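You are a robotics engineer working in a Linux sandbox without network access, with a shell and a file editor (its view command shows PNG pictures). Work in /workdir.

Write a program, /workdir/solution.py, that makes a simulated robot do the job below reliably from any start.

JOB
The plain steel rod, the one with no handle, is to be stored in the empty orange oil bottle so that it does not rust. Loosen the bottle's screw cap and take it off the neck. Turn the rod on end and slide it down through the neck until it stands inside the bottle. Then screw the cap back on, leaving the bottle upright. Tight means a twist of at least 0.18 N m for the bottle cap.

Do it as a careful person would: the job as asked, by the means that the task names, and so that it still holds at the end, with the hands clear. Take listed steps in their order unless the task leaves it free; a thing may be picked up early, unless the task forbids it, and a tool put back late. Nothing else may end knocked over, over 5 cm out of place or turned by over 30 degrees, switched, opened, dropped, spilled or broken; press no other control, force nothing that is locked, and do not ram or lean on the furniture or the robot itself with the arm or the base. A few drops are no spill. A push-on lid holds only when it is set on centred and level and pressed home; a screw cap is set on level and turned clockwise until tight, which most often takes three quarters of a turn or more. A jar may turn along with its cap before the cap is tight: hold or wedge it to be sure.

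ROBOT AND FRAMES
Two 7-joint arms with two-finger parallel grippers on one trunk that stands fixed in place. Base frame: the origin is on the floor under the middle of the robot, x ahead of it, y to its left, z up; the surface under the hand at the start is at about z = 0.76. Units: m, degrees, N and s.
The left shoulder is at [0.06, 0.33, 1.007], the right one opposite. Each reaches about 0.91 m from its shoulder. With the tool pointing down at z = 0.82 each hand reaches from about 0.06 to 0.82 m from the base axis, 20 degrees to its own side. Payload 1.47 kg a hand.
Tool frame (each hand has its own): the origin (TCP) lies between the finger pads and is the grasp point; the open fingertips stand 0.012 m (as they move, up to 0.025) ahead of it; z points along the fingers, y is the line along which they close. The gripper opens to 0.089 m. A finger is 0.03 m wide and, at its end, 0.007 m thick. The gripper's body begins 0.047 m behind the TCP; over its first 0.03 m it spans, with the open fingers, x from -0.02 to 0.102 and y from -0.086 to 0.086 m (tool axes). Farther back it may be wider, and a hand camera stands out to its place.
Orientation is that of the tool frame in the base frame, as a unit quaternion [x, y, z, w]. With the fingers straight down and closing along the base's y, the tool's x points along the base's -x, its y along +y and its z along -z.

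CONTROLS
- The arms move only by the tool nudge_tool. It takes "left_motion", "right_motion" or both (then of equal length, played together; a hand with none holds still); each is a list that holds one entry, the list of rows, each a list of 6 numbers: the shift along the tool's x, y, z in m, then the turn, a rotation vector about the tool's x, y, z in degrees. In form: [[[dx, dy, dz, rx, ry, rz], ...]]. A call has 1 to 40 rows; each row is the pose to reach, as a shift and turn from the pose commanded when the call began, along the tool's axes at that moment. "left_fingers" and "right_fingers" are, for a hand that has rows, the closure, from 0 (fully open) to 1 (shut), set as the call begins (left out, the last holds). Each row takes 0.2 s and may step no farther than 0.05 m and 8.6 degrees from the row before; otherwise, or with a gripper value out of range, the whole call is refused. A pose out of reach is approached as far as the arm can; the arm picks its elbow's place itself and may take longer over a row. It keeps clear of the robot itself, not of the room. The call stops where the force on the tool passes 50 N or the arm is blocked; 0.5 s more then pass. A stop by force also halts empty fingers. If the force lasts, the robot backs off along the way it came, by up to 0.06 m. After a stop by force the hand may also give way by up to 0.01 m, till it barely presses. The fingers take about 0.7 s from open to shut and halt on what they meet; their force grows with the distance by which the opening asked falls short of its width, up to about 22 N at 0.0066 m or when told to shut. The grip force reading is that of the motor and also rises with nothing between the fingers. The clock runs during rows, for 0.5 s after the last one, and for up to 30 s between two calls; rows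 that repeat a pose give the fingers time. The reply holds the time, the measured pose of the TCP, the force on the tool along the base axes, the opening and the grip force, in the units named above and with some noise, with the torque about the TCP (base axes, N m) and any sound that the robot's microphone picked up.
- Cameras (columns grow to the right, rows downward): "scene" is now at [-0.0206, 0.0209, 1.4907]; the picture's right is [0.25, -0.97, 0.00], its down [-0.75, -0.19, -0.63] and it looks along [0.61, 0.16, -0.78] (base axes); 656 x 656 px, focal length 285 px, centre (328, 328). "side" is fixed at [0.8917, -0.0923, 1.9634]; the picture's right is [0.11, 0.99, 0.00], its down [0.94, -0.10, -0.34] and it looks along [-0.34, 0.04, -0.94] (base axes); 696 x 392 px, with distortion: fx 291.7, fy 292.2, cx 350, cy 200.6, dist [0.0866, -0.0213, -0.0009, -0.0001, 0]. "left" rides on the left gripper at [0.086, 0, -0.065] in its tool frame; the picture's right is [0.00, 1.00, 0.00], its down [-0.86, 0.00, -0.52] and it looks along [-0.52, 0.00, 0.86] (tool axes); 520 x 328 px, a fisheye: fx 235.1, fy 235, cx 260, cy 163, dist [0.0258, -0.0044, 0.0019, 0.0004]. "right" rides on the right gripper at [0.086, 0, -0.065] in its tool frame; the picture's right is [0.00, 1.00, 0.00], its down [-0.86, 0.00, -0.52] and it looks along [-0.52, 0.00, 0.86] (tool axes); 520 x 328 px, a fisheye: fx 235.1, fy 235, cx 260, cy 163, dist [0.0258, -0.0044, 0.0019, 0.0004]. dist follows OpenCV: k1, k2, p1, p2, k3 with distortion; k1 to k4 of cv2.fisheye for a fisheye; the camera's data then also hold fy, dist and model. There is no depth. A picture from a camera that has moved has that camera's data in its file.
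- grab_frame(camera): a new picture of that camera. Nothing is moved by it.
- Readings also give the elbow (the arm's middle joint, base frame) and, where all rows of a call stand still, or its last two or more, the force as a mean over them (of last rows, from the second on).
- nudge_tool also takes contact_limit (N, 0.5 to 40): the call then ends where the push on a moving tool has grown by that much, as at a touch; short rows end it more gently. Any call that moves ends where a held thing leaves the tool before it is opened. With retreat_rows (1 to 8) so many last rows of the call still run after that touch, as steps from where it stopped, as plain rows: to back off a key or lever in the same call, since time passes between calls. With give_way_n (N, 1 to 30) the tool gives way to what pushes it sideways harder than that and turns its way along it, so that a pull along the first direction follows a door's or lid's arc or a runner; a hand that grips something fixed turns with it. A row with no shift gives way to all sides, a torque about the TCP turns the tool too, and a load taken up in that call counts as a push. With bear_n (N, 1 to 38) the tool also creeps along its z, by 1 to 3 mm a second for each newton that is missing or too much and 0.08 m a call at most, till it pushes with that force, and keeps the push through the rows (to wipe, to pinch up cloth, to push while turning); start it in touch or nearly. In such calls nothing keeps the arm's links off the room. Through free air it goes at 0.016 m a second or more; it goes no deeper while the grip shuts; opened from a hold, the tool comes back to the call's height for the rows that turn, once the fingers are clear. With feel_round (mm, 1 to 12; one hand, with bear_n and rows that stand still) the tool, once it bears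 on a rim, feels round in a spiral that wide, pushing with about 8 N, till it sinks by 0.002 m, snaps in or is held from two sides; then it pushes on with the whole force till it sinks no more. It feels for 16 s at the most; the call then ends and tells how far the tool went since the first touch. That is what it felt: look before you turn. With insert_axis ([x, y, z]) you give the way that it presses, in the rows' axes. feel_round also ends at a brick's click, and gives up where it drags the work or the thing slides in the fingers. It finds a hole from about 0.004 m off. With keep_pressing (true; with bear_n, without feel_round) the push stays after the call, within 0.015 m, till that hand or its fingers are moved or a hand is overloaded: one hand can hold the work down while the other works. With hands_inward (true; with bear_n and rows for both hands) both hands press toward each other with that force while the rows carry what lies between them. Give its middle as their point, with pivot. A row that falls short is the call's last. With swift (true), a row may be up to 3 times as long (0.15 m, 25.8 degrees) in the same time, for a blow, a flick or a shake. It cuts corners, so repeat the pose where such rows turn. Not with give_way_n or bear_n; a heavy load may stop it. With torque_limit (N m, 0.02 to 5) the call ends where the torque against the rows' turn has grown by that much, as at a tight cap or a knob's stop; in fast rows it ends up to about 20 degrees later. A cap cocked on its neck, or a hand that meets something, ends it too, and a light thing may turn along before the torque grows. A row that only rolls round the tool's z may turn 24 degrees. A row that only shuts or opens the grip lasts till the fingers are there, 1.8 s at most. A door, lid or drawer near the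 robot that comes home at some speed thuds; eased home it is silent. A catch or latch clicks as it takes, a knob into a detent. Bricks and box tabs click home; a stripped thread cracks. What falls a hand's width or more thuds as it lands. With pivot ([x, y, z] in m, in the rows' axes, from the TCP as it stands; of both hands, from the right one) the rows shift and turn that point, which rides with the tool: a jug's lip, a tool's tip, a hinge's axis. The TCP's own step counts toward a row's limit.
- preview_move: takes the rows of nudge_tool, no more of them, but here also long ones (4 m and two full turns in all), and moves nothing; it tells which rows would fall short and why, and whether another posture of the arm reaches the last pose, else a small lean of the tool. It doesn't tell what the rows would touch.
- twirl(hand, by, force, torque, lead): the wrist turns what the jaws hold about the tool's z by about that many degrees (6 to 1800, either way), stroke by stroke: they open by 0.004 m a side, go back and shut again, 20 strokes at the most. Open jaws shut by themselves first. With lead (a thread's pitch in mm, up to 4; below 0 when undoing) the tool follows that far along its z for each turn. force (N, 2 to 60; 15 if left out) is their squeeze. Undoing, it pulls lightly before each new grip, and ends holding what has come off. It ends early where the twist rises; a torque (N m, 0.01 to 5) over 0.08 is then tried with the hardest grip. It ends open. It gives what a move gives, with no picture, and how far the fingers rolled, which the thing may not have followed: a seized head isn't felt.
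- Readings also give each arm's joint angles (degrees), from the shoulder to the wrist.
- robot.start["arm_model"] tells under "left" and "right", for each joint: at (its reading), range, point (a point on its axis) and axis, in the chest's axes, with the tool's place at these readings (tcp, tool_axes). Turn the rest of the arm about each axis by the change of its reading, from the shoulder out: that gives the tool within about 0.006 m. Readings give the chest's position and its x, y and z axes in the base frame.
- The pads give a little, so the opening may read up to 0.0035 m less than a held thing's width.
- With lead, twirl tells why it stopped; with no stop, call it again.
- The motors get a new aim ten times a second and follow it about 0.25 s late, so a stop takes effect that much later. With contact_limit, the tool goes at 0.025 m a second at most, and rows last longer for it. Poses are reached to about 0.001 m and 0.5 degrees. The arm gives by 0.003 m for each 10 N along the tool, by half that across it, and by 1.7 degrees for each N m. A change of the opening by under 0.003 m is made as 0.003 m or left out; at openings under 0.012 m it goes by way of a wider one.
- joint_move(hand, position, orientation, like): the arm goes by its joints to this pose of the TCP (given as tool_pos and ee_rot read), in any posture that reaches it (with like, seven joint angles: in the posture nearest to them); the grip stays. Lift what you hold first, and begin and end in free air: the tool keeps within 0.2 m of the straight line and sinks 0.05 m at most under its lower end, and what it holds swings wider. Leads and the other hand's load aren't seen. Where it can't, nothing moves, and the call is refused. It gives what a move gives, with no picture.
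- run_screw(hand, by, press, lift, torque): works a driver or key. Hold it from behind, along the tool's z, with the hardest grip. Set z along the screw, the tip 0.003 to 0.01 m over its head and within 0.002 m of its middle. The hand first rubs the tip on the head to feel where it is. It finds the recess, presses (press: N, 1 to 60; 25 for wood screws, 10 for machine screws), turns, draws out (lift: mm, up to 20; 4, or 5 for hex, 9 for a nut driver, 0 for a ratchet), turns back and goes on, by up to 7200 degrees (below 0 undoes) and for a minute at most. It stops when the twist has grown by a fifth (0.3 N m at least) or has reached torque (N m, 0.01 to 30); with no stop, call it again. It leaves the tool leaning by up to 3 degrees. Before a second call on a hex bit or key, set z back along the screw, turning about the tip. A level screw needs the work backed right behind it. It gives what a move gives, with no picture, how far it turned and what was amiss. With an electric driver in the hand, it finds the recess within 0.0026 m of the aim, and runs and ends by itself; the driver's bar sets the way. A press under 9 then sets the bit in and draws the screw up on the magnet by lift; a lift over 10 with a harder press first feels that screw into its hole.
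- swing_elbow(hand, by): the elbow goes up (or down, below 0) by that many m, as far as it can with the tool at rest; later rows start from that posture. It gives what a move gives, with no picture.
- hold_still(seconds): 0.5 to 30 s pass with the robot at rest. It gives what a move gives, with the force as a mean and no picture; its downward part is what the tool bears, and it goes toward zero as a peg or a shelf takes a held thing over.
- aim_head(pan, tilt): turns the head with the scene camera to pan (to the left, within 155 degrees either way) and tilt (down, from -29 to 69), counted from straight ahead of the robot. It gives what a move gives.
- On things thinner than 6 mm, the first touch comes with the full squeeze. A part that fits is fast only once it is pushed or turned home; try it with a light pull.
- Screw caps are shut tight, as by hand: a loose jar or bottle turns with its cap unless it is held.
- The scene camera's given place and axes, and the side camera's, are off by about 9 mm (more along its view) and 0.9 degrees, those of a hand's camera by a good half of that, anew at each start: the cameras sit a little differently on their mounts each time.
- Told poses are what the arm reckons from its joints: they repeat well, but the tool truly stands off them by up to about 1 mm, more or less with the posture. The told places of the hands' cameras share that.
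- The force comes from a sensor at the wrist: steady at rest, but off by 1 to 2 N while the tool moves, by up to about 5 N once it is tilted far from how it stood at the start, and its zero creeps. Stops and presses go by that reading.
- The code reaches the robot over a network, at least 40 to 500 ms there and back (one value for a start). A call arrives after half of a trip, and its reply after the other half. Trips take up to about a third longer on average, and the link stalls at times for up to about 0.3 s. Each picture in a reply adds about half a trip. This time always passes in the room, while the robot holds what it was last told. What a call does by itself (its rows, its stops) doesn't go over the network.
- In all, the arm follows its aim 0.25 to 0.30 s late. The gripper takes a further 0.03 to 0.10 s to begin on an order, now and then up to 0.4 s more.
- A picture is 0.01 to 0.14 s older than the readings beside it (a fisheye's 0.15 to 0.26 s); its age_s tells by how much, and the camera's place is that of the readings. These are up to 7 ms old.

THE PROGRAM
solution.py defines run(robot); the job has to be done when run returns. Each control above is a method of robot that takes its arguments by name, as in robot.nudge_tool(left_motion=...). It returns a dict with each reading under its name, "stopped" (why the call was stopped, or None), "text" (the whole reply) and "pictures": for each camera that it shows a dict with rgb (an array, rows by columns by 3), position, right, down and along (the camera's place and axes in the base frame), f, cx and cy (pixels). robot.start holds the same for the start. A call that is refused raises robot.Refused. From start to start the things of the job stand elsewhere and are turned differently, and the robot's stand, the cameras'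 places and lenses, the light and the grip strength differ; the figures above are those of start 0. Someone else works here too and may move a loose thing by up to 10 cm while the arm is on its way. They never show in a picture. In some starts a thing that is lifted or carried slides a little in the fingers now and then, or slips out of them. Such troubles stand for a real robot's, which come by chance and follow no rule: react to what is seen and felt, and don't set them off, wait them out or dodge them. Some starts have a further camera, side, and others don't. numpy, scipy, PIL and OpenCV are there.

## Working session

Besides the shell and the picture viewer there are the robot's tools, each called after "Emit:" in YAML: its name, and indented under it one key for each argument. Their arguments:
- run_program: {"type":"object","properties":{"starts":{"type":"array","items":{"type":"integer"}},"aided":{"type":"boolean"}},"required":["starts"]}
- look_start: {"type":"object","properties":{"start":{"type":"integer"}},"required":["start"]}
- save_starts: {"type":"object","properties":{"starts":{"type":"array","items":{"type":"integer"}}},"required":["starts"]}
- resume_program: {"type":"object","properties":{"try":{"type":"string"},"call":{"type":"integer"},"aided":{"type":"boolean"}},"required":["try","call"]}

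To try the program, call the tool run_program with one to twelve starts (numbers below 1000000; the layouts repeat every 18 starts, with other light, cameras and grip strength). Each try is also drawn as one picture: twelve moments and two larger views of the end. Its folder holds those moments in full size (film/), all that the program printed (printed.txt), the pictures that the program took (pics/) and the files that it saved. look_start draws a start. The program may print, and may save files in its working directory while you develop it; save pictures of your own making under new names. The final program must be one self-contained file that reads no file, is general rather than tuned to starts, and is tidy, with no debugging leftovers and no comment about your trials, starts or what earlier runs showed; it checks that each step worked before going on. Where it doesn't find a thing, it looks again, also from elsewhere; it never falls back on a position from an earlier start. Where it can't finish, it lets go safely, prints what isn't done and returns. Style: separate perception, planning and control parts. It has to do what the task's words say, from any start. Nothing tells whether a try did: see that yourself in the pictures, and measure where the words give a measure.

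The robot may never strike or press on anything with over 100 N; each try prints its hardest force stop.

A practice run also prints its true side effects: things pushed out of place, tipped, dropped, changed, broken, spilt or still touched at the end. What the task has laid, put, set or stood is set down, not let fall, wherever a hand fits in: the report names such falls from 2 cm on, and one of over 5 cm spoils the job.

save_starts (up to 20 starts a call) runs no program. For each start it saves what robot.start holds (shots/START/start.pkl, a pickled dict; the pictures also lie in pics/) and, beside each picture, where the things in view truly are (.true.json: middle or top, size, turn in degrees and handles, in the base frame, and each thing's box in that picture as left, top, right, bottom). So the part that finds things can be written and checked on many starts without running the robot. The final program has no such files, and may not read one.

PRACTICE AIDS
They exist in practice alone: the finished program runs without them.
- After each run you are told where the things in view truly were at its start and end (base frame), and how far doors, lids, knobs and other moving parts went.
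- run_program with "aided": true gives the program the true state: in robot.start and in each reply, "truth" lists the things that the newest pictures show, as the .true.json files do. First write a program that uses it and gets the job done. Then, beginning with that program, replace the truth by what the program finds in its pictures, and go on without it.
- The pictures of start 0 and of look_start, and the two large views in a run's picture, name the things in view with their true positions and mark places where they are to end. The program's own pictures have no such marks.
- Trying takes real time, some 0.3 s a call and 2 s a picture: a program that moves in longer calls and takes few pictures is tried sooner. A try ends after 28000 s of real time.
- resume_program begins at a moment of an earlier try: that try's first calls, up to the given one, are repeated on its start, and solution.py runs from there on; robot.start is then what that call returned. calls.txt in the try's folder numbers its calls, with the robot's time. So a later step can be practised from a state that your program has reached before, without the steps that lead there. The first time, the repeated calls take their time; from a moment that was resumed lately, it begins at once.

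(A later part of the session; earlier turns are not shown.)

```bash
cd /workdir && cat src/c_plan.py src/c_reach.py; cat build.sh
```

```text
# ----------------------------------------------------------------------------------------------------------------
# Planning: free ways for an arm
# ----------------------------------------------------------------------------------------------------------------

class Arm:
    """One arm's kinematics, for many postures at once. Like the robot, it follows a path with least joint motion."""

    def __init__(self, start, hand):
        model = start["arm_model"][hand]
        origin, chest = np.array(start["chest position"]), np.array(start["chest axes"]).T
        self.rest, self.range = np.radians(model["at"]), np.radians(model["range"])
        self.points = np.array(model["point"]) @ chest.T + origin
        self.axes = np.array(model["axis"]) @ chest.T
        self.axes /= np.linalg.norm(self.axes, axis=1, keepdims=True)
        self.tcp = chest @ model["tcp"] + origin
        self.tool = chest @ np.array(model["tool_axes"]).T
        self.shoulder = self.points[1]

    def forward(self, joints):
        """The TCP, the tool's axes, and each joint's point and axis."""
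        turn, shift = np.tile(np.eye(3), (len(joints), 1, 1)), np.zeros((len(joints), 3))
        points, axes = [], []
        for point, axis, angle in zip(self.points, self.axes, (joints - self.rest).T):
            points.append(turn @ point + shift)
            axes.append(turn @ axis)
            turn = turn @ Rotation.from_rotvec(angle[:, None] * axis).as_matrix()
            shift = points[-1] - turn @ point
        return turn @ self.tcp + shift, turn @ self.tool, np.stack(points, 1), np.stack(axes, 1)

    def follow(self, joints, poses):
        """Step to nearby poses. Gives the joints, and a margin that is below 0 where the arm can't follow."""
        wanted = tool_axes(poses)
        for _ in range(3):
            tcp, tool, points, axes = self.forward(joints)
            turn = 0.5 * np.cross(tool, wanted, axis=1).sum(2)
            error = np.concatenate([poses[:, :3] - tcp, 0.3 * turn], 1)
            jacobian = np.concatenate([np.cross(axes, tcp[:, None] - points), 0.3 * axes], 2)
            gram = jacobian.transpose(0, 2, 1) @ jacobian
            step = (jacobian @ np.linalg.solve(gram + 1e-6 * np.eye(6), error[..., None]))[..., 0]
            joints = joints + np.clip(step, -0.25, 0.25)
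        to_stop = np.minimum(joints - self.range[:, 0], self.range[:, 1] - joints).min(1)
        agility = np.sqrt(np.abs(np.linalg.eigvalsh(gram)[:, 0]))
        margin = np.minimum((np.degrees(to_stop) - 3) / 15, (agility - 0.015) / 0.04)
        return joints, np.where(np.linalg.norm(error, axis=1) < 0.002, margin, -2.0)

    def solve(self, joints, goal):
        """The joints for a pose, found from a rough posture."""
        joints = np.array([joints], float)
        for _ in range(12):
            joints, _ = self.follow(joints, goal[None])
        return joints[0]

    def spheres(self, joints, opening, load):
        """Centres and radii of spheres that cover the upper arm (4), the rest up to the wrist (6), the hand and its load."""
        tcp, tool, points, axes = self.forward(joints)
        shoulder, upper, elbow, wrist = points[:, 1], points[:, 2], points[:, 3], points[:, 5]
        fore = axes[:, 4] * ((elbow - wrist) * axes[:, 4]).sum(1, keepdims=True)
        links = [shoulder + (upper - shoulder) * k for k in (0.3, 0.65, 1.0)] + [elbow]
        links += [wrist + fore * k for k in (0.85, 0.6, 0.4, 0.2, 0.0)]
        side = opening / 2
        hand = np.array([[0, 0, -0.247, 0.052], [0, 0, -0.19, 0.045], [0, 0, -0.135, 0.052], [0, 0, -0.085, 0.056],
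                         [0.082, 0, -0.068, 0.03], [0.05, 0, -0.1, 0.025],
                         [0, side + 0.02, -0.04, 0.024], [0, -side - 0.02, -0.04, 0.024],
                         [0, side + 0.004, 0.005, 0.018], [0, -side - 0.004, 0.005, 0.018], *load])
        centres = np.concatenate([np.stack(links, 1), tcp[:, None] + hand[:, :3] @ tool.transpose(0, 2, 1)], 1)
        return centres, np.r_[0.08, 0.08, 0.08, 0.095, 0.07, 0.065, 0.06, 0.06, 0.062, hand[:, 3]]


def capsule(a, b, radius):
    return np.r_[a, b, radius]


def gaps(centres, radii, capsules):
    """The gap between each sphere and the nearest capsule."""
    capsules = np.asarray(capsules)
    foot, along = capsules[:, :3], capsules[:, 3:6] - capsules[:, :3]
    offset = centres[..., None, :] - foot
    share = np.clip((offset * along).sum(-1) / ((along ** 2).sum(-1) + 1e-12), 0, 1)
    return (np.linalg.norm(offset - share[..., None] * along, axis=-1) - capsules[:, 6]).min(-1) - radii


def trunk_capsules(arms):
    """The arms' feet, the neck and the head."""
    feet = [capsule(arm.shoulder - UP * 0.27, arm.shoulder, 0.065) for arm in arms]
    return feet + [capsule(on_table(HEAD_PIVOT), HEAD_PIVOT, 0.035), capsule(HEAD_PIVOT, HEAD_PIVOT, 0.115)]


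def bottle_capsules(bottle):
    sides = [bottle.foot + unit(bottle.heading) * k for k in (-0.028, 0.028)]
    return ([capsule(side, side + UP * (BODY_HEIGHT - 0.005), 0.043) for side in sides]
            + [capsule(bottle.foot, bottle.foot + UP * (CAP_TOP - 0.012), 0.022)])


def densify(waypoints, count):
    """count poses along the waypoints, leaving out the first, evenly spread by shift and turn."""
    waypoints = np.asarray(waypoints)
    run = np.r_[0, np.cumsum(leg_lengths(waypoints) + 1e-9)]
    at = np.linspace(0, run[-1], count + 1)[1:]
    return np.column_stack([np.interp(at, run, column) for column in waypoints.T])


def leg_lengths(waypoints):
    """The length of each leg in m, with a degree counted as 5 mm."""
    legs = np.diff(waypoints, axis=0)
    return np.maximum(np.linalg.norm(legs[:, :3], axis=1), 0.005 * np.linalg.norm(legs[:, 3:], axis=1))


@dataclass
class Scene:
    """What one arm's planning knows."""
    arm: Arm
    joints: np.ndarray
    at: np.ndarray          # the hand's pose
    opening: float
    load: list              # spheres (x, y, z, radius) in the tool frame that cover what it holds
    trunk: list             # capsules
    other_arm: list         # capsules
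    bottle: Bottle          # None until it is found


@dataclass
class Route:
    waypoints: np.ndarray
    path: int               # which of the paths it leads to
    margin: float           # 1 is roomy, below 0 is not possible
    score: float
    joints: np.ndarray      # at that path's end


def clearance(scene, joints, at_work):
    """The margin of the arm to the robot, the table and the bottle. at_work names what the hand may be close to."""
    centres, radii = scene.arm.spheres(joints, scene.opening, scene.load)
    above = centres[..., 2] - radii - TABLE
    to_robot = gaps(centres[:, 2:], radii[2:], scene.trunk + scene.other_arm).min(1)
    to_self = np.linalg.norm(centres[:, 8:, None] - centres[:, None, :3], axis=-1) - radii[8:, None] - radii[:3]
    margins = [(to_robot - 0.005) / 0.04, to_self.min((1, 2)) / 0.03, (above[:, :10].min(1) - 0.04) / 0.03]
    if at_work != "table":
        margins.append((above[:, 10:].min(1) - (0.02 if scene.bottle else 0.02 + CAP_TOP)) / 0.03)
    if scene.bottle:
        to_bottle = gaps(centres, radii, bottle_capsules(scene.bottle))
        margins.append((to_bottle[:, :11].min(1) - 0.015) / 0.04)
        if at_work != "bottle":
            margins.append((to_bottle[:, 11:].min(1) - 0.003) / 0.025)
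    return np.min(margins, 0)


def rehearse(scene, joints, paths, at_work=None, leaving=False):
    """Follow many paths at once. Gives the joints at their ends and each path's least margin.

    An arm that is leaving a tight spot is allowed its first steps to get out of it.
    """
    count = int(np.ceil(max(leg_lengths(np.asarray(path)).sum() for path in paths) / 0.04)) + 1
    poses = np.stack([densify(path, count) for path in paths], 1)
    joints, agility = scene.arm.follow(np.broadcast_to(joints, (len(paths), 7)), np.array([path[0] for path in paths]))
    allowances = leaving * np.maximum(0.0, 0.3 - np.array([agility, clearance(scene, joints, at_work)]))
    least = np.full(len(paths), 1.5)
    for step, goal in enumerate(poses):
        alive = least > -0.5
        if not alive.any():
            break
        joints[alive], agility = scene.arm.follow(joints[alive], goal[alive])
        margins = [agility, clearance(scene, joints[alive], at_work)] + allowances[:, alive] * max(0.0, 1 - step / 5)
        least[alive] = np.minimum(least[alive], margins.min(0))
    return joints, least


def detours(start, goal, count, rng):
    """The straight way from start to goal, and ways that rise and swing aside on the way."""
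    ways = [np.array([start, goal])]
    for _ in range(count - 1):
        shares = np.sort(rng.uniform(-0.3, 1.3, (2, 5)).clip(0, 1), axis=0)
        vias = start + (goal - start) * shares
        vias[:, :3] += rng.normal(0, 1, (2, 3)) * [0.07, 0.07, 0.05] * rng.uniform() + UP * rng.uniform(0, 0.12)
        ways.append(np.vstack([start, vias, goal]))
    return ways


def plan_route(scene, paths, at_work=None):
    """The best way through free air to the start of one of the paths, from which the arm can go on along it, or None."""
    rng = np.random.default_rng(0)
    best = None
    for count, enough in ((1, 0.9), (24, 0.45), (120, 0.0)):
        ways, index = [], []
        for number, (goal, *_) in enumerate(paths):
            nearest = scene.at[3] + wrap(goal[3] - scene.at[3])
            for heading in (nearest - 360, nearest, nearest + 360):
                if abs(heading - scene.at[3]) < 390:
                    ways += detours(scene.at, pose(goal[:3], heading, goal[4]), count, rng)
                    index += [number] * count
        index = np.array(index)
        joints, margin = rehearse(scene, scene.joints, ways, leaving=True)
        free = np.flatnonzero(margin > 0)
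        if len(free):
            joints[free], onward = rehearse(scene, joints[free], [[paths[i][0], *paths[i]] for i in index[free]], at_work)
            margin[free] = np.minimum(margin[free], onward)
        score = np.minimum(margin, 1.0) - 0.15 * np.array([leg_lengths(way).sum() for way in ways])
        k = np.where(margin > 0, score, -np.inf).argmax()
        if margin[k] > 0 and (best is None or score[k] > best.score):
            best = Route(ways[k], int(index[k]), margin[k], score[k], joints[k])
        if best and best.margin > enough:
            break
    return best

# ----------------------------------------------------------------------------------------------------------------
# Planning: grips and places
# ----------------------------------------------------------------------------------------------------------------

HEADINGS = np.arange(0.0, 360.0, 30.0)
HOLD_HEADINGS = np.arange(70.0, 141.0, 10.0)
CAP_LOAD = [[0.0, 0.0, CAP_AHEAD, 0.02]]
ROD_LOAD = [[-x, 0.0, ROD_AHEAD, 0.006] for x in np.linspace(0.03, ROD_HANG, 8)]


def backed(hand_pose, distance):
    """The pose drawn back along its fingers."""
    return shifted(hand_pose, -tool_axes(hand_pose)[:, 2] * distance)


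def turned(hand_pose, by):
    return hand_pose + [0.0, 0.0, 0.0, by, 0.0]


def top_grip(bottle, heading):
    """The grip from above on the bottle's cap, or on its bare neck."""
    return pose(bottle.foot + UP * (CAP_TOP + CAP_GRIP), heading)


def side_grip(bottle):
    """The level grip across the bottle's body, from its end on the robot's right."""
    heading = 100 + wrap(bottle.heading - 100, 180)
    return pose(bottle.foot + UP * HOLD_HEIGHT - unit(heading) * HOLD_SHORT, heading, 0)


def turn_for_hold(scene, bottle):
    """The least turn of the bottle after which the arm can hold it well, or None."""
    best, best_margin = None, 0.0
    for turn in sorted([0.0, *wrap(HOLD_HEADINGS - bottle.heading, 180)], key=abs):
        choice = Bottle(bottle.foot, bottle.heading + turn)
        grip = side_grip(choice)
        if HOLD_HEADINGS[0] - 1 < grip[3] < HOLD_HEADINGS[-1] + 1:
            route = plan_route(replace(scene, bottle=choice, other_arm=[]), [[backed(grip, 0.1), grip]], "bottle")
            if route and route.margin > best_margin + 0.05:
                best, best_margin = turn, route.margin
            if best_margin > (0.7 if best else 0.4):
                break
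    return best


def shift_aside(bottle, bench, points):
    """A short shift of the bottle over the bare bench that leaves a hand room round the points."""
    shifts = level_grid(np.zeros(3), (0.12, 0.12), 0.01).reshape(-1, 3)
    ways = shifts[:, None] * np.linspace(0, 1, 7)[:, None]
    gap = bottle.distance(points - ways[:, :, None]).min(2)
    room = bench.room(bottle.foot + ways).clip(0, 0.08)
    free = (gap >= gap[:, :1] - 0.002).all(1) & (room >= room[:, :1] - 0.005).all(1)
    score = gap[:, -1].clip(0, 0.11) - 0.3 * np.linalg.norm(shifts, axis=1)
    return shifts[np.where(free, score, -np.inf).argmax()]


def parking_spot(bottle, bench, rod):
    """A bare spot for the cap, to the left of the bottle and well inside the bench's edge."""
    spots = level_grid(on_table([WORK_AREA[0], bottle.foot[1] + 0.2]), (0.1, 0.12), 0.01).reshape(-1, 3)
    gap = np.minimum(bottle.distance(spots), np.linalg.norm(spots[:, None] - rod.points, axis=-1).min(1))
    detour = np.linalg.norm(spots - bottle.foot, axis=1) + 2 * np.maximum(spots[:, 0] - WORK_AREA[0], 0)
    score = bench.room(spots).clip(0, 0.12) + 2 * gap.clip(0, 0.125) - 0.2 * detour
    return spots[score.argmax()]


def cap_grip(middle, heading, pitch=90.0):
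    """The grip across the cap with this middle that keeps the fingertips off the table."""
    slant = np.radians(pitch)
    room = middle[2] - TABLE - 0.002 - FINGER_HALF_WIDTH * abs(np.cos(slant))
    return backed(pose(middle, heading, pitch), max(CAP_AHEAD, FINGERTIP - room / np.sin(slant)))


def cap_moves(cap, away):
    """Ways to bring the loose cap nearer to standing upright, best first: grips, then pitch and headings to set it down.

    A quarter turn of the hand's pitch takes a cap from upside down onto its side, and from its side upright. Left on
    its side, it must not point at the bottle (away is the heading from that), for the hand leans that way to take it.
    """
    def grips(headings, pitch):
        return [cap_grip(cap.middle, heading, pitch) for heading in headings]

    if cap.top[2] > 0.5:
        return [(grips(HEADINGS, 90), 90, HEADINGS)]
    if cap.top[2] < -0.5:
        return [(grips(HEADINGS, 112), 30, away + np.arange(-105, 106, 15)), (grips(HEADINGS, 90), 90, HEADINGS)]
    heading = heading_of(cap.top)
    return [(grips([heading], 112), 35, HEADINGS), (grips([heading, heading + 180], 90), 90, (away - 90, away + 90))]


def is_handy(cap, bottle):
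    """Whether the cap stands upright, clear of the bottle and of the hand that is to hold the bottle."""
    return cap.top[2] > 0.5 and bottle.distance(cap.middle) > 0.07 and cap.middle[1] > bottle.foot[1] + 0.04


def rod_grip(rod, end):
    """The grip from above on one end of the lying rod, with the rod behind the tool's x."""
    heading = heading_of(rod.ends[end] - rod.ends[1 - end])
    return pose(on_table(rod.ends[end]) + unit(heading) * (FINGER_HALF_WIDTH - ROD_BITE) + UP * FINGERTIP, heading)


def insertions(bottle):
    """Paths that lower the hanging rod from over the bottle's mouth until the fingers are at its rim."""
    rim = bottle.foot + UP * RIM_HEIGHT
    return [[pose(rim + UP * height - unit(heading) * ROD_AHEAD, heading, 0)
             for height in (ROD_HANG + 0.04, FINGER_HALF_WIDTH)] for heading in (75.0, 90.0, 105.0, 120.0)]


def best_rod_end(scene, rod, bench):
    """The end by which the arm can best take the rod and then put it in, or None. The thick end holds better."""
    scores = {}
    for end in (0, 1):
        grip = rod_grip(rod, end)
        there = plan_route(scene, [[backed(grip, 0.12), grip, backed(grip, 0.06)]], "table")
        loaded = there and replace(scene, joints=there.joints, at=backed(grip, 0.06), opening=0.01, load=ROD_LOAD)
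        onward = loaded and plan_route(loaded, insertions(scene.bottle), "bottle")
        if onward:
            room = bench.room(grip[:3])[0]
            scores[end] = min(there.margin, onward.margin, 0.7) + 15 * min(room, 0.04) - 0.15 * end
    return max(scores, key=scores.get, default=None)
#!/bin/bash
# build.sh dev [extra.py] | final
cd /workdir
if [ "$1" = final ]; then cat src/*.py | grep -v "if DEBUG" > solution.py
else (cat src/a_head.py; echo "DEBUG=True"; cat src/[b-e]*.py; cat $2 /dev/null; cat dev/wrap.py) > solution.py; fi
python3 -c "import ast;ast.parse(open('/workdir/solution.py').read())" && python3 -c "exec(open('/workdir/solution.py').read())" && wc -l solution.py
```

```bash
cd /workdir && cat src/b1_view.py src/b2_outline.py
```

```text
# ----------------------------------------------------------------------------------------------------------------
# Perception: cameras
# ----------------------------------------------------------------------------------------------------------------

class View:
    """One picture with its camera. mount is the camera's shift (m) and turn (rad) from its told place, in its axes."""

    def __init__(self, picture, mount=np.zeros(6)):
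        self.picture, self.mount = picture, mount
        self.rgb = np.asarray(picture["rgb"], np.float32)[..., :3]
        told = np.column_stack([picture["right"], picture["down"], picture["along"]])
        self.position = np.asarray(picture["position"]) + told @ mount[:3]
        self.axes = told @ Rotation.from_rotvec(mount[3:]).as_matrix()
        self.focal = np.array([picture["f"], picture.get("fy", picture["f"])])
        self.centre = np.array([picture["cx"], picture["cy"]]) - 0.5
        self.fisheye = np.asarray(picture["dist"]) if picture.get("model") == "fisheye" else None

    def bend(self, angle):
        """The distance from the picture's centre, in focal lengths, of a ray at this angle to the camera's axis."""
        if self.fisheye is None:
            return np.tan(np.minimum(angle, 1.5))
        return angle * np.polyval(np.r_[self.fisheye[::-1], 1.0], angle ** 2)

    def project(self, points):
        local = (points - self.position) @ self.axes
        aside = np.linalg.norm(local[..., :2], axis=-1, keepdims=True) + 1e-12
        return self.centre + self.focal * local[..., :2] / aside * self.bend(np.arctan2(aside, local[..., 2:]))

    def rays(self, pixels):
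        offset = (pixels - self.centre) / self.focal
        aside = np.linalg.norm(offset, axis=-1, keepdims=True) + 1e-12
        angles = np.linspace(0, 1.5, 1500)
        angle = np.interp(aside, self.bend(angles), angles)
        return np.concatenate([offset / aside * np.sin(angle), np.cos(angle)], -1) @ self.axes.T

    def on_level(self, pixels, z):
        """Where the rays of these pixels meet the level plane at z."""
        rays = self.rays(pixels)
        return self.position + rays * (z - self.position[2]) / rays[..., 2:]

    def shows(self, pixels):
        """Which pixels lie inside the picture, and inside a fisheye's circle."""
        size = np.array(self.rgb.shape[1::-1])
        inside = ((pixels > 2) & (pixels < size - 3)).all(-1)
        if self.fisheye is not None:
            inside &= np.linalg.norm(pixels - self.centre, axis=-1) < size[0] / 2 - 6
        return inside

    def chart(self, points):
        """The colours at a grid of points, and where they are in view."""
        pixels = self.project(points)
        return sample(self.rgb, pixels), self.shows(pixels)


def sample(image, pixels):
    """The image's values at a grid of pixels."""
    return cv2.remap(image, pixels.astype(np.float32), None, cv2.INTER_LINEAR, borderMode=cv2.BORDER_REPLICATE)


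def level_grid(middle, half_sizes, step, heading=0.0):
    """A level grid of points round the middle. Its columns run along the heading."""
    along, across = (np.arange(-round(half / step), round(half / step) + 1) * step for half in half_sizes)
    return middle + along[None, :, None] * unit(heading) + across[:, None, None] * unit(heading + 90.0)


def blur(image, sigma):
    return cv2.GaussianBlur(image.astype(np.float32), (0, 0), sigma)


def peak_offset(before, peak, after):
    """Where a parabola through three evenly spaced values peaks, in steps from the middle one."""
    return np.clip(0.5 * (after - before) / np.maximum(2 * peak - before - after, 1e-9), -0.5, 0.5)


def pale(rgb):
    """Which colours are light and nearly grey, as the bench's top is."""
    most, least = rgb.max(-1), rgb.min(-1)
    return (least > 0.6 * most) & (most > 0.45 * np.percentile(most, 85))


def texture_matches(first, second, grid, reach):
    """Pairs of pixels at which two views show the same spot of the bench's grain."""
    half, charts, usable = 14, [], []
    for view in (first, second):
        colours, shown = view.chart(grid)
        rays = grid - view.position
        steep = -rays[..., 2] > 0.55 * np.linalg.norm(rays, axis=-1)
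        grey = np.log(colours.mean(-1) + 5)
        charts.append(blur(grey, 0.8) - blur(grey, 3.0))
        usable.append(shown & steep & pale(blur(colours, 2.0)))
    usable = ndimage.minimum_filter(usable[0] & usable[1], 2 * half + 1)
    spots, edge = [], half + reach
    for row in range(edge, grid.shape[0] - edge, half):
        for column in range(edge, grid.shape[1] - edge, half):
            if not usable[row, column]:
                continue
            patch = charts[0][row - half:row + half + 1, column - half:column + half + 1]
            window = charts[1][row - edge:row + edge + 1, column - edge:column + edge + 1]
            fit = cv2.matchTemplate(window, patch, cv2.TM_CCOEFF_NORMED)
            i, j = np.unravel_index(fit.argmax(), fit.shape)
            if fit[i, j] > 0.5 and 0 < min(i, j) and max(i, j) < 2 * reach:
                down, right = i - reach + peak_offset(*fit[i - 1:i + 2, j]), j - reach + peak_offset(*fit[i, j - 1:j + 2])
                moved = down * (grid[1, 0] - grid[0, 0]) + right * (grid[0, 1] - grid[0, 0])
                spots.append([grid[row, column], grid[row, column] + moved])
    spots = np.reshape(spots, (-1, 2, 3))
    return first.project(spots[:, 0]), second.project(spots[:, 1])


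def calibrate(pictures):
    """The mount of a hand's camera that makes its pictures of the bench agree, or None where they don't."""
    mount, spread = np.zeros(6), np.array([0.005] * 3 + [0.009] * 3)
    pairs = list(combinations(range(len(pictures)), 2))
    for reach in (16, 4):
        views = [View(picture, mount) for picture in pictures]
        middle = np.mean([view.on_level(view.centre, TABLE) for view in views], 0)
        grid = level_grid(middle, (0.4, 0.4), 0.0015)
        matches = [texture_matches(views[a], views[b], grid, reach) for a, b in pairs]

        def misfits(mount):
            views = [View(picture, mount) for picture in pictures]
            return np.concatenate([(views[a].on_level(first, TABLE) - views[b].on_level(second, TABLE))[:, :2]
                                   for (a, b), (first, second) in zip(pairs, matches)])

        mount = least_squares(lambda m: np.r_[misfits(m).ravel() / 0.0005, m / spread], mount,
                              x_scale=spread, loss="soft_l1").x
    agreeing = np.linalg.norm(misfits(mount), axis=1) < 0.001
    if DEBUG: print([len(m[0]) for m in matches], agreeing.mean(), np.median(np.linalg.norm(misfits(mount), axis=1)))
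    return mount if agreeing.sum() >= 30 and agreeing.mean() > 0.6 else None

# ----------------------------------------------------------------------------------------------------------------
# Perception: the bottle and its cap
# ----------------------------------------------------------------------------------------------------------------

def section(z, half_long, half_short=None, corner=None):
    """A level rectangle with round corners, or a circle, about the z axis."""
    half_short, corner = half_short or half_long, corner or half_long
    out = unit(np.arange(0.0, 360.0, 7.5) + 3.75)
    return out * corner + np.sign(out) * [half_long - corner, half_short - corner, 0.0] + UP * z


# Convex solids, as points on their hulls.
BODY = np.vstack([section(0.0, 0.059, 0.0335, 0.0205), section(0.0045, 0.062, 0.0365, 0.0235),
                  section(0.1435, 0.062, 0.0365, 0.0235), section(0.1527, 0.0592, 0.0353, 0.0235),
                  section(NECK_FOOT, 0.0108)])
NECK = np.vstack([section(z, NECK_RADIUS) for z in (NECK_FOOT, RIM_HEIGHT)])
CAP = np.vstack([section(z, CAP_RADIUS) for z in (-CAP_HEIGHT / 2, CAP_HEIGHT / 2)])


def bottle_solids(capped):
    return [BODY, CAP + UP * (CAP_TOP - CAP_HEIGHT / 2) if capped else NECK]


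def orange(view, faint=False):
    """Where the picture has the colour of the bottle and its cap; faint takes in their sheen at a grazing angle."""
    hue, saturation, value = cv2.cvtColor(blur(view.rgb, 0.6) / 255, cv2.COLOR_RGB2HSV).transpose(2, 0, 1)
    hue = wrap(hue)
    mask = (hue > 4) & (hue < 22) & (saturation > 0.42) & (value > 0.17)
    if faint:
        mask |= (hue > -12) & (hue < 20) & (saturation > 0.2) & (saturation < 0.55) & (value > 0.3)
    return mask.astype(np.float32)


def contour(view, solid):
    """Evenly spread points round the outline of a convex solid, and its outward normals in the picture."""
    local = (solid - view.position) @ turn_up_to(solid.mean(0) - view.position)
    hull = solid[cv2.convexHull((local[:, :2] / local[:, 2:]).astype(np.float32), returnPoints=False).ravel()]
    loop = np.vstack([hull, hull[:1]])
    run = np.r_[0, np.cumsum(np.linalg.norm(np.diff(view.project(loop), axis=0), axis=1) + 1e-9)]
    at = np.linspace(0, run[-1], int(np.clip(run[-1] / 2.5, 24, 240)), endpoint=False)
    points, before, after = (np.column_stack([np.interp((at + k) % run[-1], run, column) for column in loop.T])
                             for k in (0, -1, 1))
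    normals = (view.project(after) - view.project(before)) @ [[0, -1], [1, 0]]
    normals *= np.sign(((view.project(points) - view.project(hull.mean(0))) * normals).sum())
    return points, normals / (np.linalg.norm(normals, axis=1, keepdims=True) + 1e-9)


def silhouette(view, contours, grow):
    """The pixels inside these contours, grown by some pixels."""
    mask = np.zeros(view.rgb.shape[:2], np.float32)
    for points, _ in contours:
        cv2.fillPoly(mask, [view.project(points).round().astype(np.int32)], 1.0)
    return cv2.dilate(mask, np.ones((2 * grow + 1,) * 2, np.uint8))


def behind_bottle(view, bottle, capped, grow):
    """The pixels that the bottle covers."""
    turn = about_up(bottle.heading)
    return silhouette(view, [contour(view, solid @ turn.T + bottle.foot) for solid in bottle_solids(capped)], grow)


def edges(mask, strength, pixels, normals, reach):
    """Along each normal, the nearest spot where the mask ends, moved to where the strength falls; and which have one."""
    steps = np.arange(-reach - 4, reach + 4.1, 0.5)
    lines = pixels[:, None] + steps[:, None] * normals[:, None]
    runs = sliding_window_view(sample(mask, lines) > 0.5, 16, axis=1)
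    ends = runs[..., 4:8].all(-1) & ~runs[..., 8:12].any(-1)
    window = np.where(ends, np.abs(steps[7:-8]), np.inf).argmin(1)[:, None] + np.arange(2, 13)
    fall = np.take_along_axis(np.maximum(-np.diff(sample(strength, lines), axis=1), 0), window, 1) ** 2 + 1e-9
    offsets = ((steps[window] + 0.25) * fall).sum(1) / fall.sum(1)
    return pixels + offsets[:, None] * normals, ends.any(1)


def fit_outline(view, solids, place, guess, spread, reaches, hidden=0.0):
    """Fit the orange outline of solids that place(parameters) turns and shifts, leaving out hidden pixels.

    Gives the parameters, and the share of the outline that is seen where it should be.
    """
    found, guess, spread = np.array(guess, float), np.array(guess, float), np.array(spread, float)
    mask, redness = orange(view, faint=True), view.rgb[..., 0] - view.rgb[..., 1]
    for reach in reaches:
        turn, shift = place(found)
        contours, free = [contour(view, solid @ turn.T + shift) for solid in solids], []
        for own in contours:
            covered = silhouette(view, [other for other in contours if other is not own], 1) + hidden
            pixels = view.project(own[0])
            free.append(view.shows(pixels) & (sample(covered, pixels[None])[0] < 0.5))
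        points, normals = (np.vstack(part)[np.concatenate(free)] for part in zip(*contours))
        if len(points) < 12:
            return found, 0.0
        spots, seen = edges(mask, redness, view.project(points), normals, reach)
        local, spots, normals = (points[seen] - shift) @ turn, spots[seen], normals[seen]

        def misfits(parameters):
            turn, shift = place(parameters)
            return ((view.project(local @ turn.T + shift) - spots) * normals).sum(1)

        found = least_squares(lambda p: np.r_[misfits(p) / (reach / 4), (p - guess) / spread], found,
                              x_scale=spread, loss="cauchy", max_nfev=15).x
    return found, (np.abs(misfits(found)) < 1.0).sum() / len(points)


def fit_bottle(view, guess, capped, reaches=(16, 12, 6, 3, 2)):
    """The bottle near the guess, and the share of its outline that is seen."""
    found, share = fit_outline(view, bottle_solids(capped), lambda p: (about_up(p[3]), p[:3]),
                               [*guess.foot, guess.heading], [0.05, 0.05, 0.0002, 90.0], reaches)
    return Bottle(np.array([*found[:2], guess.foot[2]]), found[3]), share


def find_bottle(view, middle, half_sizes, capped):
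    """The upright bottle in the part of the bench round the middle, or None."""
    feet = level_grid(middle, half_sizes, 0.01).reshape(-1, 3)
    inner = np.vstack([section(z, 0.05, 0.027, 0.018)[::4] for z in (0.015, 0.075, 0.14)]
                      + [UP * z for z in (0.165, 0.18, 0.195, 0.205)] * 2)
    mask, fits = orange(view, faint=True), []
    for heading in range(0, 180, 30):
        pixels = view.project(feet[:, None] + inner @ about_up(heading).T)
        cover = ((sample(mask, pixels) * 2.5 - 1.5) * view.shows(pixels)).mean(1)
        score = cover / ((feet + UP * 0.1 - view.position) ** 2).sum(1).clip(0.12 ** 2)
        if score.max() > 0:
            fits.append(fit_bottle(view, Bottle(feet[score.argmax()], heading), capped))
    bottle, share = max(fits, key=lambda fit: fit[1], default=(None, 0.0))
    if DEBUG: print('share %.2f' % share, end=' ')
    return bottle if share > 0.5 else None


def refind_bottle(view, known, capped):
    """The bottle where it was known to stand, or else within a hand's length of that; or None."""
    bottle, share = fit_bottle(view, known, capped, (6, 3, 2))
    if DEBUG: print('again %.2f' % share, end=' ')
    return bottle if share > 0.7 else find_bottle(view, known.foot, (0.14, 0.14), capped)


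def align(picture, bottle):
    """The mount with which the head's camera sees the open bottle where it is known to stand, or None."""
    told = View(picture)

    def place(mount):
        view = View(picture, mount)
        turn = told.axes @ view.axes.T
        return turn @ about_up(bottle.heading), told.position + turn @ (bottle.foot - view.position)

    mount, share = fit_outline(told, bottle_solids(False), place, np.zeros(6), [0.009] * 3 + [0.016] * 3, (16, 12, 6, 3, 2))
    if DEBUG: print('align %.2f' % share, end=' ')
    return mount if share > 0.6 else None


def is_hollow(view, centre, normal, radius):
    """Whether a round end with this rim is darker inside than on its rim."""
    rings = np.stack([section(0.0, radius * share) for share in (0.45, 0.6, 0.75, 0.88, 0.94, 1.0)])
    red = view.chart(centre + rings @ turn_up_to(normal).T)[0][..., 0]
    if DEBUG: print('hollow %.2f' % (np.median(red[:3]) / np.median(red[3:].max(0))), end=' ')
    return np.median(red[:3]) < 0.8 * np.median(red[3:].max(0))


def find_mouth(view, bottle):
    """The middle of the bottle's open mouth, from the inner edge of its rim, or None."""
    centre, out = bottle.foot + UP * RIM_HEIGHT, section(0.0, 1.0)
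    for reach in (0.003, 0.0015):
        radii = MOUTH_RADIUS + np.linspace(-reach, reach, 31)
        light = np.log(view.chart(centre + out[:, None] * radii[:, None])[0].sum(-1) + 150)
        rise = np.gradient(ndimage.gaussian_filter1d(light, 1.5, axis=1), axis=1)
        rim = centre + out * radii[rise.argmax(1), None]

        def misfits(spot):
            return np.linalg.norm(rim[:, :2] - spot[:2], axis=1) - MOUTH_RADIUS - spot[2]

        spot = least_squares(lambda p: np.r_[misfits(p), p[2]] / 0.0003, [*centre[:2], 0.0], x_scale=0.001, loss="cauchy").x
        centre = np.array([*spot[:2], centre[2]])
    if DEBUG: print('rim %.2f dr %.2f' % ((np.abs(misfits(spot)) < 0.0005).mean(), spot[2] * 1000), end=' ')
    return centre if (np.abs(misfits(spot)) < 0.0005).mean() > 0.6 and is_hollow(view, centre, UP, NECK_RADIUS) else None


def fit_loose_cap(view, spot, hidden):
    """The cap that rests on the bench near this spot, and the share of its outline that is seen."""
    found, share = fit_outline(view, [CAP], lambda p: (np.eye(3), p), spot + UP * CAP_HEIGHT / 2,
                               [0.02, 0.02, 0.0003], (8, 4, 2), hidden)
    fits = [(share + 0.05, found, UP)]
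    for heading in range(0, 180, 30):
        found, share = fit_outline(view, [CAP], lambda p: (turn_up_to(unit(p[3])), p[:3]),
                                   [*(spot + UP * CAP_RADIUS), heading], [0.02, 0.02, 0.0003, 90.0], (8, 4, 2, 2), hidden)
        fits.append((share, found[:3], unit(found[3])))
    if DEBUG: print('fits', np.round([f[0] for f in fits], 2), end=' ')
    share, middle, axis = max(fits, key=lambda fit: fit[0])
    facing = axis * np.sign((view.position - middle) @ axis)
    hollow = is_hollow(view, middle + facing * CAP_HEIGHT / 2, facing, CAP_RADIUS)
    return Cap(middle, -facing if hollow else facing), share


def find_cap(view, middle, radius, bottle):
    """The loose cap on the bench within the radius of the middle, or None."""
    hidden = behind_bottle(view, bottle, False, 3)
    blobs = ndimage.binary_opening(ndimage.binary_closing(orange(view) > 0.5, iterations=2) & (hidden < 0.5))
    _, _, stats, centres = cv2.connectedComponentsWithStats(blobs.astype(np.uint8))
    fits = []
    for area, centre in zip(stats[1:, cv2.CC_STAT_AREA], centres[1:]):
        spot = view.on_level(centre, middle[2] + 0.013) - UP * 0.013
        whole = np.pi * (view.focal[0] * 0.018 / np.linalg.norm(spot - view.position)) ** 2
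        if view.rays(centre)[2] < -0.3 and np.linalg.norm(spot - middle) < radius and 0.3 < area / whole < 1.8:
            fits.append(fit_loose_cap(view, spot, hidden))
    cap, share = max(fits, key=lambda fit: fit[1], default=(None, 0.0))
    return cap if share > 0.7 else None


def fit_held_cap(view, tcp, axes):
    """The cap that sits upright between the fingers, in the tool's frame, or None."""
    def place(p):
        return axes @ turn_up_to([np.sin(p[2]), 0, -np.cos(p[2])]), tcp + axes @ [p[0], 0, p[1]]

    pads = [tcp + np.array([[x, y * side, z] for x in (-0.016, 0.016) for y in (0.0165, 0.03) for z in (-0.03, 0.026)])
            @ axes.T for side in (-1, 1)]
    hidden = silhouette(view, [contour(view, pad) for pad in pads], 2)
    (x, z, tilt), share = fit_outline(view, [CAP], place, [0.0, CAP_AHEAD, 0.0],
                                      [0.005, 0.003, 0.1], (16, 8, 4, 2), hidden)
    if DEBUG: print('held %.2f' % share, end=' ')
    return Cap(np.array([x, 0, z]), np.array([np.sin(tilt), 0, -np.cos(tilt)])) if share > 0.4 else None


def cap_height(view, bottle):
    """How high the top of the cap on the neck stands over the table, from a view level with it, or None."""
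    body = silhouette(view, [contour(view, BODY @ about_up(bottle.heading).T + bottle.foot)], 3)
    middle, share = fit_outline(view, [CAP], lambda p: (np.eye(3), p), bottle.foot + UP * (CAP_TOP - CAP_HEIGHT / 2),
                                [0.002, 0.002, 0.01], (12, 6, 3, 2), body)
    if DEBUG: print('on neck %.2f' % share, end=' ')
    return middle[2] + CAP_HEIGHT / 2 - TABLE if share > 0.4 else None
```

```bash
cd /workdir && cat src/b4_rod.py src/b5_bench.py dev/wrap.py; ./build.sh dev
```

```text
# ----------------------------------------------------------------------------------------------------------------
# Perception: the rod
# ----------------------------------------------------------------------------------------------------------------

def rod_layers(view):
    """A picture's log brightness, and where it is pale like the bench, grey like steel, and not the bench."""
    rows, columns = np.indices(view.rgb.shape[:2])
    shown = view.shows(np.stack([columns, rows], -1))
    smooth = blur(view.rgb, 0.7)
    bench, grey = pale(smooth), smooth.min(-1) > 0.55 * smooth.max(-1)
    layers = [np.log(view.rgb.mean(-1) + 10), bench & shown, grey & shown, ~bench & shown]
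    return np.stack(layers, -1).astype(np.float32)


def box(image, along, across, step):
    """The mean over a box of this size (m), in a chart with this step."""
    size = tuple(int(length / step) // 2 * 2 + 1 for length in (along, across))
    return cv2.blur(image, size, borderType=cv2.BORDER_CONSTANT)


def rod_score(chart, step, contrast):
    """For each spot of a chart of rod_layers, how much it looks like the middle of a rod that lies along the rows.

    On the bench a rod is a streak with shaded flanks; out over the bench's edge it is brighter than the floor.
    """
    chart = box(chart, 0.02, 0, step)
    edge, flank = round(0.0038 / step), round(0.0086 / step)
    left, right = np.roll(chart, flank, 0), np.roll(chart, -flank, 0)
    light = chart[..., 0]
    shaded = np.minimum(left[..., 0] - np.roll(light, edge, 0), right[..., 0] - np.roll(light, -edge, 0))
    slope = np.gradient(light, step, axis=0)
    streaked = 0.012 * (box(np.abs(slope), 0, 0.012, step) - np.abs(box(slope, 0, 0.012, step)))
    lying = np.tanh(np.sqrt(np.maximum(shaded, 0) * np.maximum(streaked, 0)) / contrast)
    lying *= left[..., 1] * right[..., 1] * chart[..., 2]
    bright = np.maximum(light - np.maximum(left[..., 0], right[..., 0]), 0)
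    overhang = np.tanh(bright / (3 * contrast)) * np.maximum(left[..., 3], right[..., 3]) * chart[..., 1]
    score = np.minimum(box(np.maximum(lying, overhang), ROD_LENGTH, 0, step), 2 * box(lying, ROD_LENGTH, 0, step))
    score[:flank] = score[-flank:] = 0
    return score


def best_rod(view, layers, middle, radius, headings, step, contrast):
    """The score, middle and heading of what looks most like a lying rod within the radius of the middle."""
    found = []
    for heading in headings:
        grid = level_grid(middle, (radius + ROD_LENGTH / 2, radius + 0.01), step, heading)
        score = rod_score(sample(layers, view.project(grid)), step, contrast)
        spot = np.unravel_index(score.argmax(), score.shape)
        found.append((score[spot], grid[spot], heading))
    return max(found, key=lambda candidate: candidate[0])


def rod_end(view, layers, near, outward):
    """How well each spot round this one, going outward, fits as a rod's end; and the rod's width there."""
    step, window, inner = 0.0005, 20, slice(10, 45)
    strip = sample(layers, view.project(level_grid(near, (0.035, 0.0085), step, outward)))
    light, centre = strip[..., 0], len(strip) // 2
    detail = light - ndimage.gaussian_filter1d(light, 6, axis=0, mode="nearest")
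    own = detail[:, inner].mean(1)
    likeness = np.where(strip[[0, -1], :, 3].max(0) > 0.5, (light[centre] - light[[0, -1]].max(0)) / 0.4,
                        own @ detail / (own @ own + 1e-6))
    fit = np.correlate(likeness.clip(-0.2, 1.2), np.repeat([1.0, -1.0], window), "same") / window
    ray = near - view.position
    parallax = 0.5 * ROD_RADIUS * (ray @ unit(outward)) / -ray[2]
    slope = np.gradient(ndimage.gaussian_filter1d(light[:, inner].mean(1), 1.0))
    flanks = np.maximum([-slope[centre - 5:centre - 16:-1], slope[centre + 5:centre + 16]], 0) ** 3 + 1e-12
    width = step * (flanks @ np.arange(5, 16) / flanks.sum(1)).sum()
    return np.interp(np.arange(-30, 31) + parallax / step, np.arange(len(fit)) - len(fit) // 2, fit), width


def find_rod(view, middle, radius):
    """The rod that lies on the bench within the radius of the middle, thick end first, or None."""
    layers, middle = rod_layers(view), middle + UP * ROD_RADIUS
    score, middle, heading = best_rod(view, layers, middle, radius, np.arange(0.0, 180.0, 1.5), 0.00125, 0.12)
    if DEBUG: print('score %.2f' % score, end=' ')
    if score < 0.45:
        return None
    _, middle, heading = best_rod(view, layers, middle, 0.012, heading + np.arange(-3, 3.1, 0.25), 0.0005, 0.6)
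    half = unit(heading) * ROD_LENGTH / 2
    for _ in range(2):
        ahead, width_ahead = rod_end(view, layers, middle + half, heading)
        behind, width_behind = rod_end(view, layers, middle - half, heading + 180)
        middle = middle + unit(heading) * 0.0005 * ((ahead + behind[::-1]).argmax() - 30)
    if DEBUG: print('ends %.2f widths %.1f %.1f' % ((ahead + behind[::-1]).max(), 1000 * width_ahead, 1000 * width_behind), end=' ')
    return Rod(middle + np.outer([1, -1] if width_ahead > width_behind else [-1, 1], half))


def find_hanging_rod(view, before, grip, ahead, length):
    """The rod that hangs from the grip and may lean along ahead, from what has changed since the picture before.

    Gives a point on its axis at the grip's height and its downward direction, or None.
    """
    change = np.abs(view.rgb / view.rgb.mean() - before.rgb / before.rgb.mean()).sum(-1)
    change = np.tanh(change / 0.5).astype(np.float32)
    offsets, leans = np.arange(-0.024, 0.0241, 0.0005), np.radians(np.arange(-16, 16.1, 0.25))
    downs = np.sin(leans)[:, None] * ahead - np.cos(leans)[:, None] * UP
    depths = np.linspace(0.03, length - 0.008, 30)
    cover = np.array([sample(change, view.project(grip + offsets[:, None, None] * ahead + depths[:, None] * down)).mean(1)
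                      for down in downs])
    cover = ndimage.gaussian_filter1d(cover, 4, axis=1)
    score = cover[:, 24:-24] - 0.5 * (cover[:, :-48] + cover[:, 48:])
    lean, offset = np.unravel_index(score.argmax(), score.shape)
    if DEBUG: print('hang %.2f' % score.max(), end=' ')
    return (grip + offsets[24 + offset] * ahead, downs[lean]) if score.max() > 0.15 else None


# ----------------------------------------------------------------------------------------------------------------
# Perception: the bench
# ----------------------------------------------------------------------------------------------------------------

class Bench:
    """Where the bench's top is bare, from several views. The bottle's own place counts as bare."""

    def __init__(self, views, bottle):
        self.step = 0.005
        self.grid = level_grid(WORK_AREA, (0.35, 0.7), self.step)
        bare, seen = np.zeros((2, *self.grid.shape[:2]))
        for view in views:
            colours, shown = view.chart(self.grid)
            colours, rays = blur(colours, 0.7), self.grid - view.position
            shown &= -rays[..., 2] > 0.45 * np.linalg.norm(rays, axis=-1)
            shown &= sample(behind_bottle(view, bottle, True, 6), view.project(self.grid)) < 0.5
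            tint = colours / (colours.sum(-1, keepdims=True) + 1)
            light = shown & pale(colours)
            bare += light & (np.abs(tint - np.median(tint[light], 0)).sum(-1) < 0.08)
            seen += shown
        bare = (bare > 0) & (bare >= 0.4 * seen) | (bottle.distance(self.grid) < 0.025)
        parts, _ = ndimage.label(bare)
        bare = parts == np.bincount(parts[bare]).argmax()
        self.rooms = ndimage.distance_transform_edt(np.pad(bare, 1))[1:-1, 1:-1] * self.step

    def room(self, points):
        """How far these points are from the bench's edge and from the other things on it."""
        cells = (np.atleast_2d(points) - self.grid[0, 0])[..., 1::-1] / self.step
        return ndimage.map_coordinates(self.rooms, np.moveaxis(cells, -1, 0), order=1)

import pickle as _pk, traceback as _tb
np.set_printoptions(precision=4, suppress=True, linewidth=200)
_MODEL={'left': {'at': [57.25, -41.27, -19.25, 108.76, -13.4, 110.41, -142.22], 'range': [[-175.0, 175.0], [-116.0, 118.0], [-175.0, 175.0], [-3.0, 181.0], [-175.0, 175.0], [-95.0, 178.0], [-175.0, 175.0]], 'point': [[0.06, 0.33, 0.0], [0.06, 0.33, 0.0], [-0.0445, 0.4926, 0.2202], [-0.0098, 0.4706, 0.2529], [0.2342, 0.3041, 0.4428], [0.2342, 0.3041, 0.4428], [0.2941, 0.2575, 0.3457]], 'axis': [[0.0, 0.0, -1.0], [0.8411, 0.5409, 0.0], [0.3568, -0.5548, -0.7516], [0.66, 0.7191, -0.2175], [-0.7408, 0.5746, -0.348], [0.613, 0.7901, -0.0003], [0.0008, -0.0002, 1.0]], 'slides': [False, False, False, False, False, False, False], 'tcp': [0.294, 0.2576, 0.1959], 'tool_axes': [[-1.0, 0.0004, 0.0008], [0.0004, 1.0, 0.0002], [-0.0008, 0.0002, -1.0]]}, 'right': {'at': [108.02, -36.13, -80.27, 90.57, -35.73, 95.19, -153.77], 'range': [[-175.0, 175.0], [-116.0, 118.0], [-175.0, 175.0], [-3.0, 181.0], [-175.0,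 175.0], [-95.0, 178.0], [-175.0, 175.0]], 'point': [[0.06, -0.33, 0.0], [0.06, -0.33, 0.0], [0.1134, -0.4943, 0.2367], [0.1604, -0.4715, 0.2419], [0.4812, -0.3638, 0.3359], [0.4812, -0.3638, 0.3359], [0.5495, -0.3302, 0.239]], 'axis': [[0.0, 0.0, 1.0], [-0.951, -0.3093, 0.0], [0.1823, -0.5607, 0.8077], [-0.4069, 0.7048, 0.5811], [0.8932, 0.4401, 0.0916], [-0.442, 0.897, -0.0006], [0.0013, 0.0, -1.0]], 'slides': [False, False, False, False, False, False, False], 'tcp': [0.5497, -0.3302, 0.0892], 'tool_axes': [[-1.0, 0.0, -0.0013], [0.0, 1.0, 0.0], [0.0013, 0.0, -1.0]]}}
class _Truth:
    things={}; tag='start'; log=[]; t=0; lastpos={}
    def get(s,n):
        t=s.things.get(n); return t and {k:v for k,v in t.items() if k in('centre','yaw','tilt','foot_top_z','seen')}
    def bottle(s):
        t=s.things['oil bottle']; return Bottle(np.array([*t['centre'][:2],0.76]),t['yaw'])
    def rod(s):
        t=s.things['steel rod']; c=np.array(t['centre']); u=unit(float(t['yaw']))*ROD_LENGTH/2; return Rod(np.array([c-u,c+u]))
T=_Truth()
def TAG(t): T.tag=t
_LOG=[]
def LOG(*a): _LOG.append(' '.join(map(str,('[%.0f]'%T.t,)+a)))
class _Proxy:
    def __init__(s,r): s.r=r; s.start=dict(r.start); s.start.setdefault('arm_model',_MODEL); s.Refused=r.Refused; s.note('start',{},r.start)
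    def note(s,name,kw,rep):
        T.t=rep.get('t',T.t)
        for t in rep.get('truth') or []: T.things[t['name']]=dict(t,seen=T.t)
        e={k:v for k,v in rep.items() if k not in('pictures','truth','text')}
        e['truth']={t['name']:t for t in rep.get('truth') or [] if t['name'] in('oil bottle','bottle cap','steel rod')}
        e['pictures']={c:dict({k:v for k,v in p.items() if k!='rgb'},png=cv2.imencode('.png',np.ascontiguousarray(p['rgb']))[1].tobytes()) for c,p in rep.get('pictures',{}).items()}
        e['call']=name; e['tag']=T.tag; T.log.append(e)
        tail=[l for l in rep.get('text','').split('\n') if ': [' not in l and not l.startswith(('t:','left_','right_','taken'))]
        tail=[l[:100] for l in tail if 'as much as was asked' not in l and 'amount asked' not in l]
        if tail and name not in('start','twirl'): LOG('   reply',name,tail)
    def __getattr__(s,name):
        def f(**kw):
            if len(T.log)>650: raise RuntimeError('dev call limit')
            rep=getattr(s.r,name)(**kw); s.note(name,kw,rep); return rep
        return f
import io as _io, contextlib as _cl, functools as _ft, time as _tm
def _err(name,out):
    try:
        if out is None: return 'NONE'
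        if isinstance(out,Bottle):
            b=T.bottle(); return 'at %s h%.0f err %s %.1f'%(out.foot[:2].round(3),out.heading,((out.foot-b.foot)[:2]*1000).round(1),wrap(out.heading-b.heading,180))
        if isinstance(out,Rod):
            r=T.rod(); u=(r.ends[1]-r.ends[0])/ROD_LENGTH; d=out.ends.mean(0)-r.ends.mean(0)
            return 'at %s err along %.1f across %.1f turn %.1f'%(out.ends[:,:2].round(3).tolist(),1000*d@u,1000*np.cross(u,d)[2],wrap(heading_of(out.ends[1]-out.ends[0])-heading_of(u)))
        if name=='find_cap':
            c=T.things['bottle cap']; return 'at %s top %s err %s tilt %s'%(out.middle.round(3),out.top.round(2),(1000*(out.middle-c['centre'])).round(1),c.get('tilt'))
        if name=='find_mouth': return 'err %s'%((out-T.bottle().foot)[:2]*1000).round(1)
    except KeyError: pass
    if isinstance(out,Bottle): return 'at %s h%.0f'%(out.foot[:2].round(3),out.heading)
    if isinstance(out,Rod): return 'at %s'%out.ends[:,:2].round(3).tolist()
    if isinstance(out,Route): return 'margin %.2f len %.2f'%(out.margin,leg_lengths(out.waypoints).sum())
    return str(out).replace('array','').replace('\n',' ')
_DEPTH=[0]
def _watch(name):
    f=globals()[name]
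    def g(*a,**k):
        buf=_io.StringIO(); _DEPTH[0]+=1
        try:
            with _cl.redirect_stdout(buf): out=f(*a,**k)
        finally: _DEPTH[0]-=1
        if not _DEPTH[0] and not(name=='plan_route' and out and out.margin>.45): LOG('     #%d %s: %s | %s'%(len(T.log)-1,name,_err(name,out),buf.getvalue().replace('\n',' ')[:120]))
        return out
    globals()[name]=g
for _n in 'calibrate find_bottle refind_bottle align find_mouth find_cap fit_held_cap cap_height find_rod find_hanging_rod plan_route turn_for_hold best_rod_end shift_aside parking_spot'.split(): _watch(_n)
def _trace(cls,name):
    f=getattr(cls,name)
    def g(self,*a,**k):
        old=T.tag; T.tag=name
        if cls is Job: LOG('#%d %s'%(len(T.log)-1,name))
        try: return f(self,*a,**k)
        except Failure as e:
            if not hasattr(e,'told'): e.told=1; LOG('FAIL in',name,e,'| cap',T.get('bottle cap'),'rod',T.get('steel rod'))
            raise
        finally: T.tag=old
    setattr(cls,name,g)
for _c in (Job,Scout):
    for _n,_f in list(vars(_c).items()):
        if callable(_f) and _n not in('__init__','bottle_views'): _trace(_c,_n)
_feel,_shut,_call=Hand.feel,Hand.shut,Hand.call
def _f(s,g,*a,**k):
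    o=_feel(s,g,*a,**k); LOG('     feel',s.name,o,'short by',((s.position-g[:3])*1000).round(1),s.read('contact_force')); return o
def _s(s): _shut(s); LOG('     shut',s.name,s.opening,s.read('grip_force'))
def _c(s,control,**k):
    r=_call(s,control,**k)
    if control=='twirl' or 'bear_n' in k: LOG('     ',control,r['text'].split('\n')[-3:] if control=='twirl' else '',r['stopped'],s.pose.round(4),s.read('ft_torque'),s.read('contact_force'))
    return r
Hand.feel,Hand.shut,Hand.call=_f,_s,_c
_run=run
def run(robot):
    try: _run(_Proxy(robot))
    except Exception: LOG(_tb.format_exc()); print(_tb.format_exc()[-300:])
    open('log.txt','w').write('\n'.join(_LOG)+'\n')
    _pk.dump(T.log,open('log.pkl','wb'))
1730 solution.py
```

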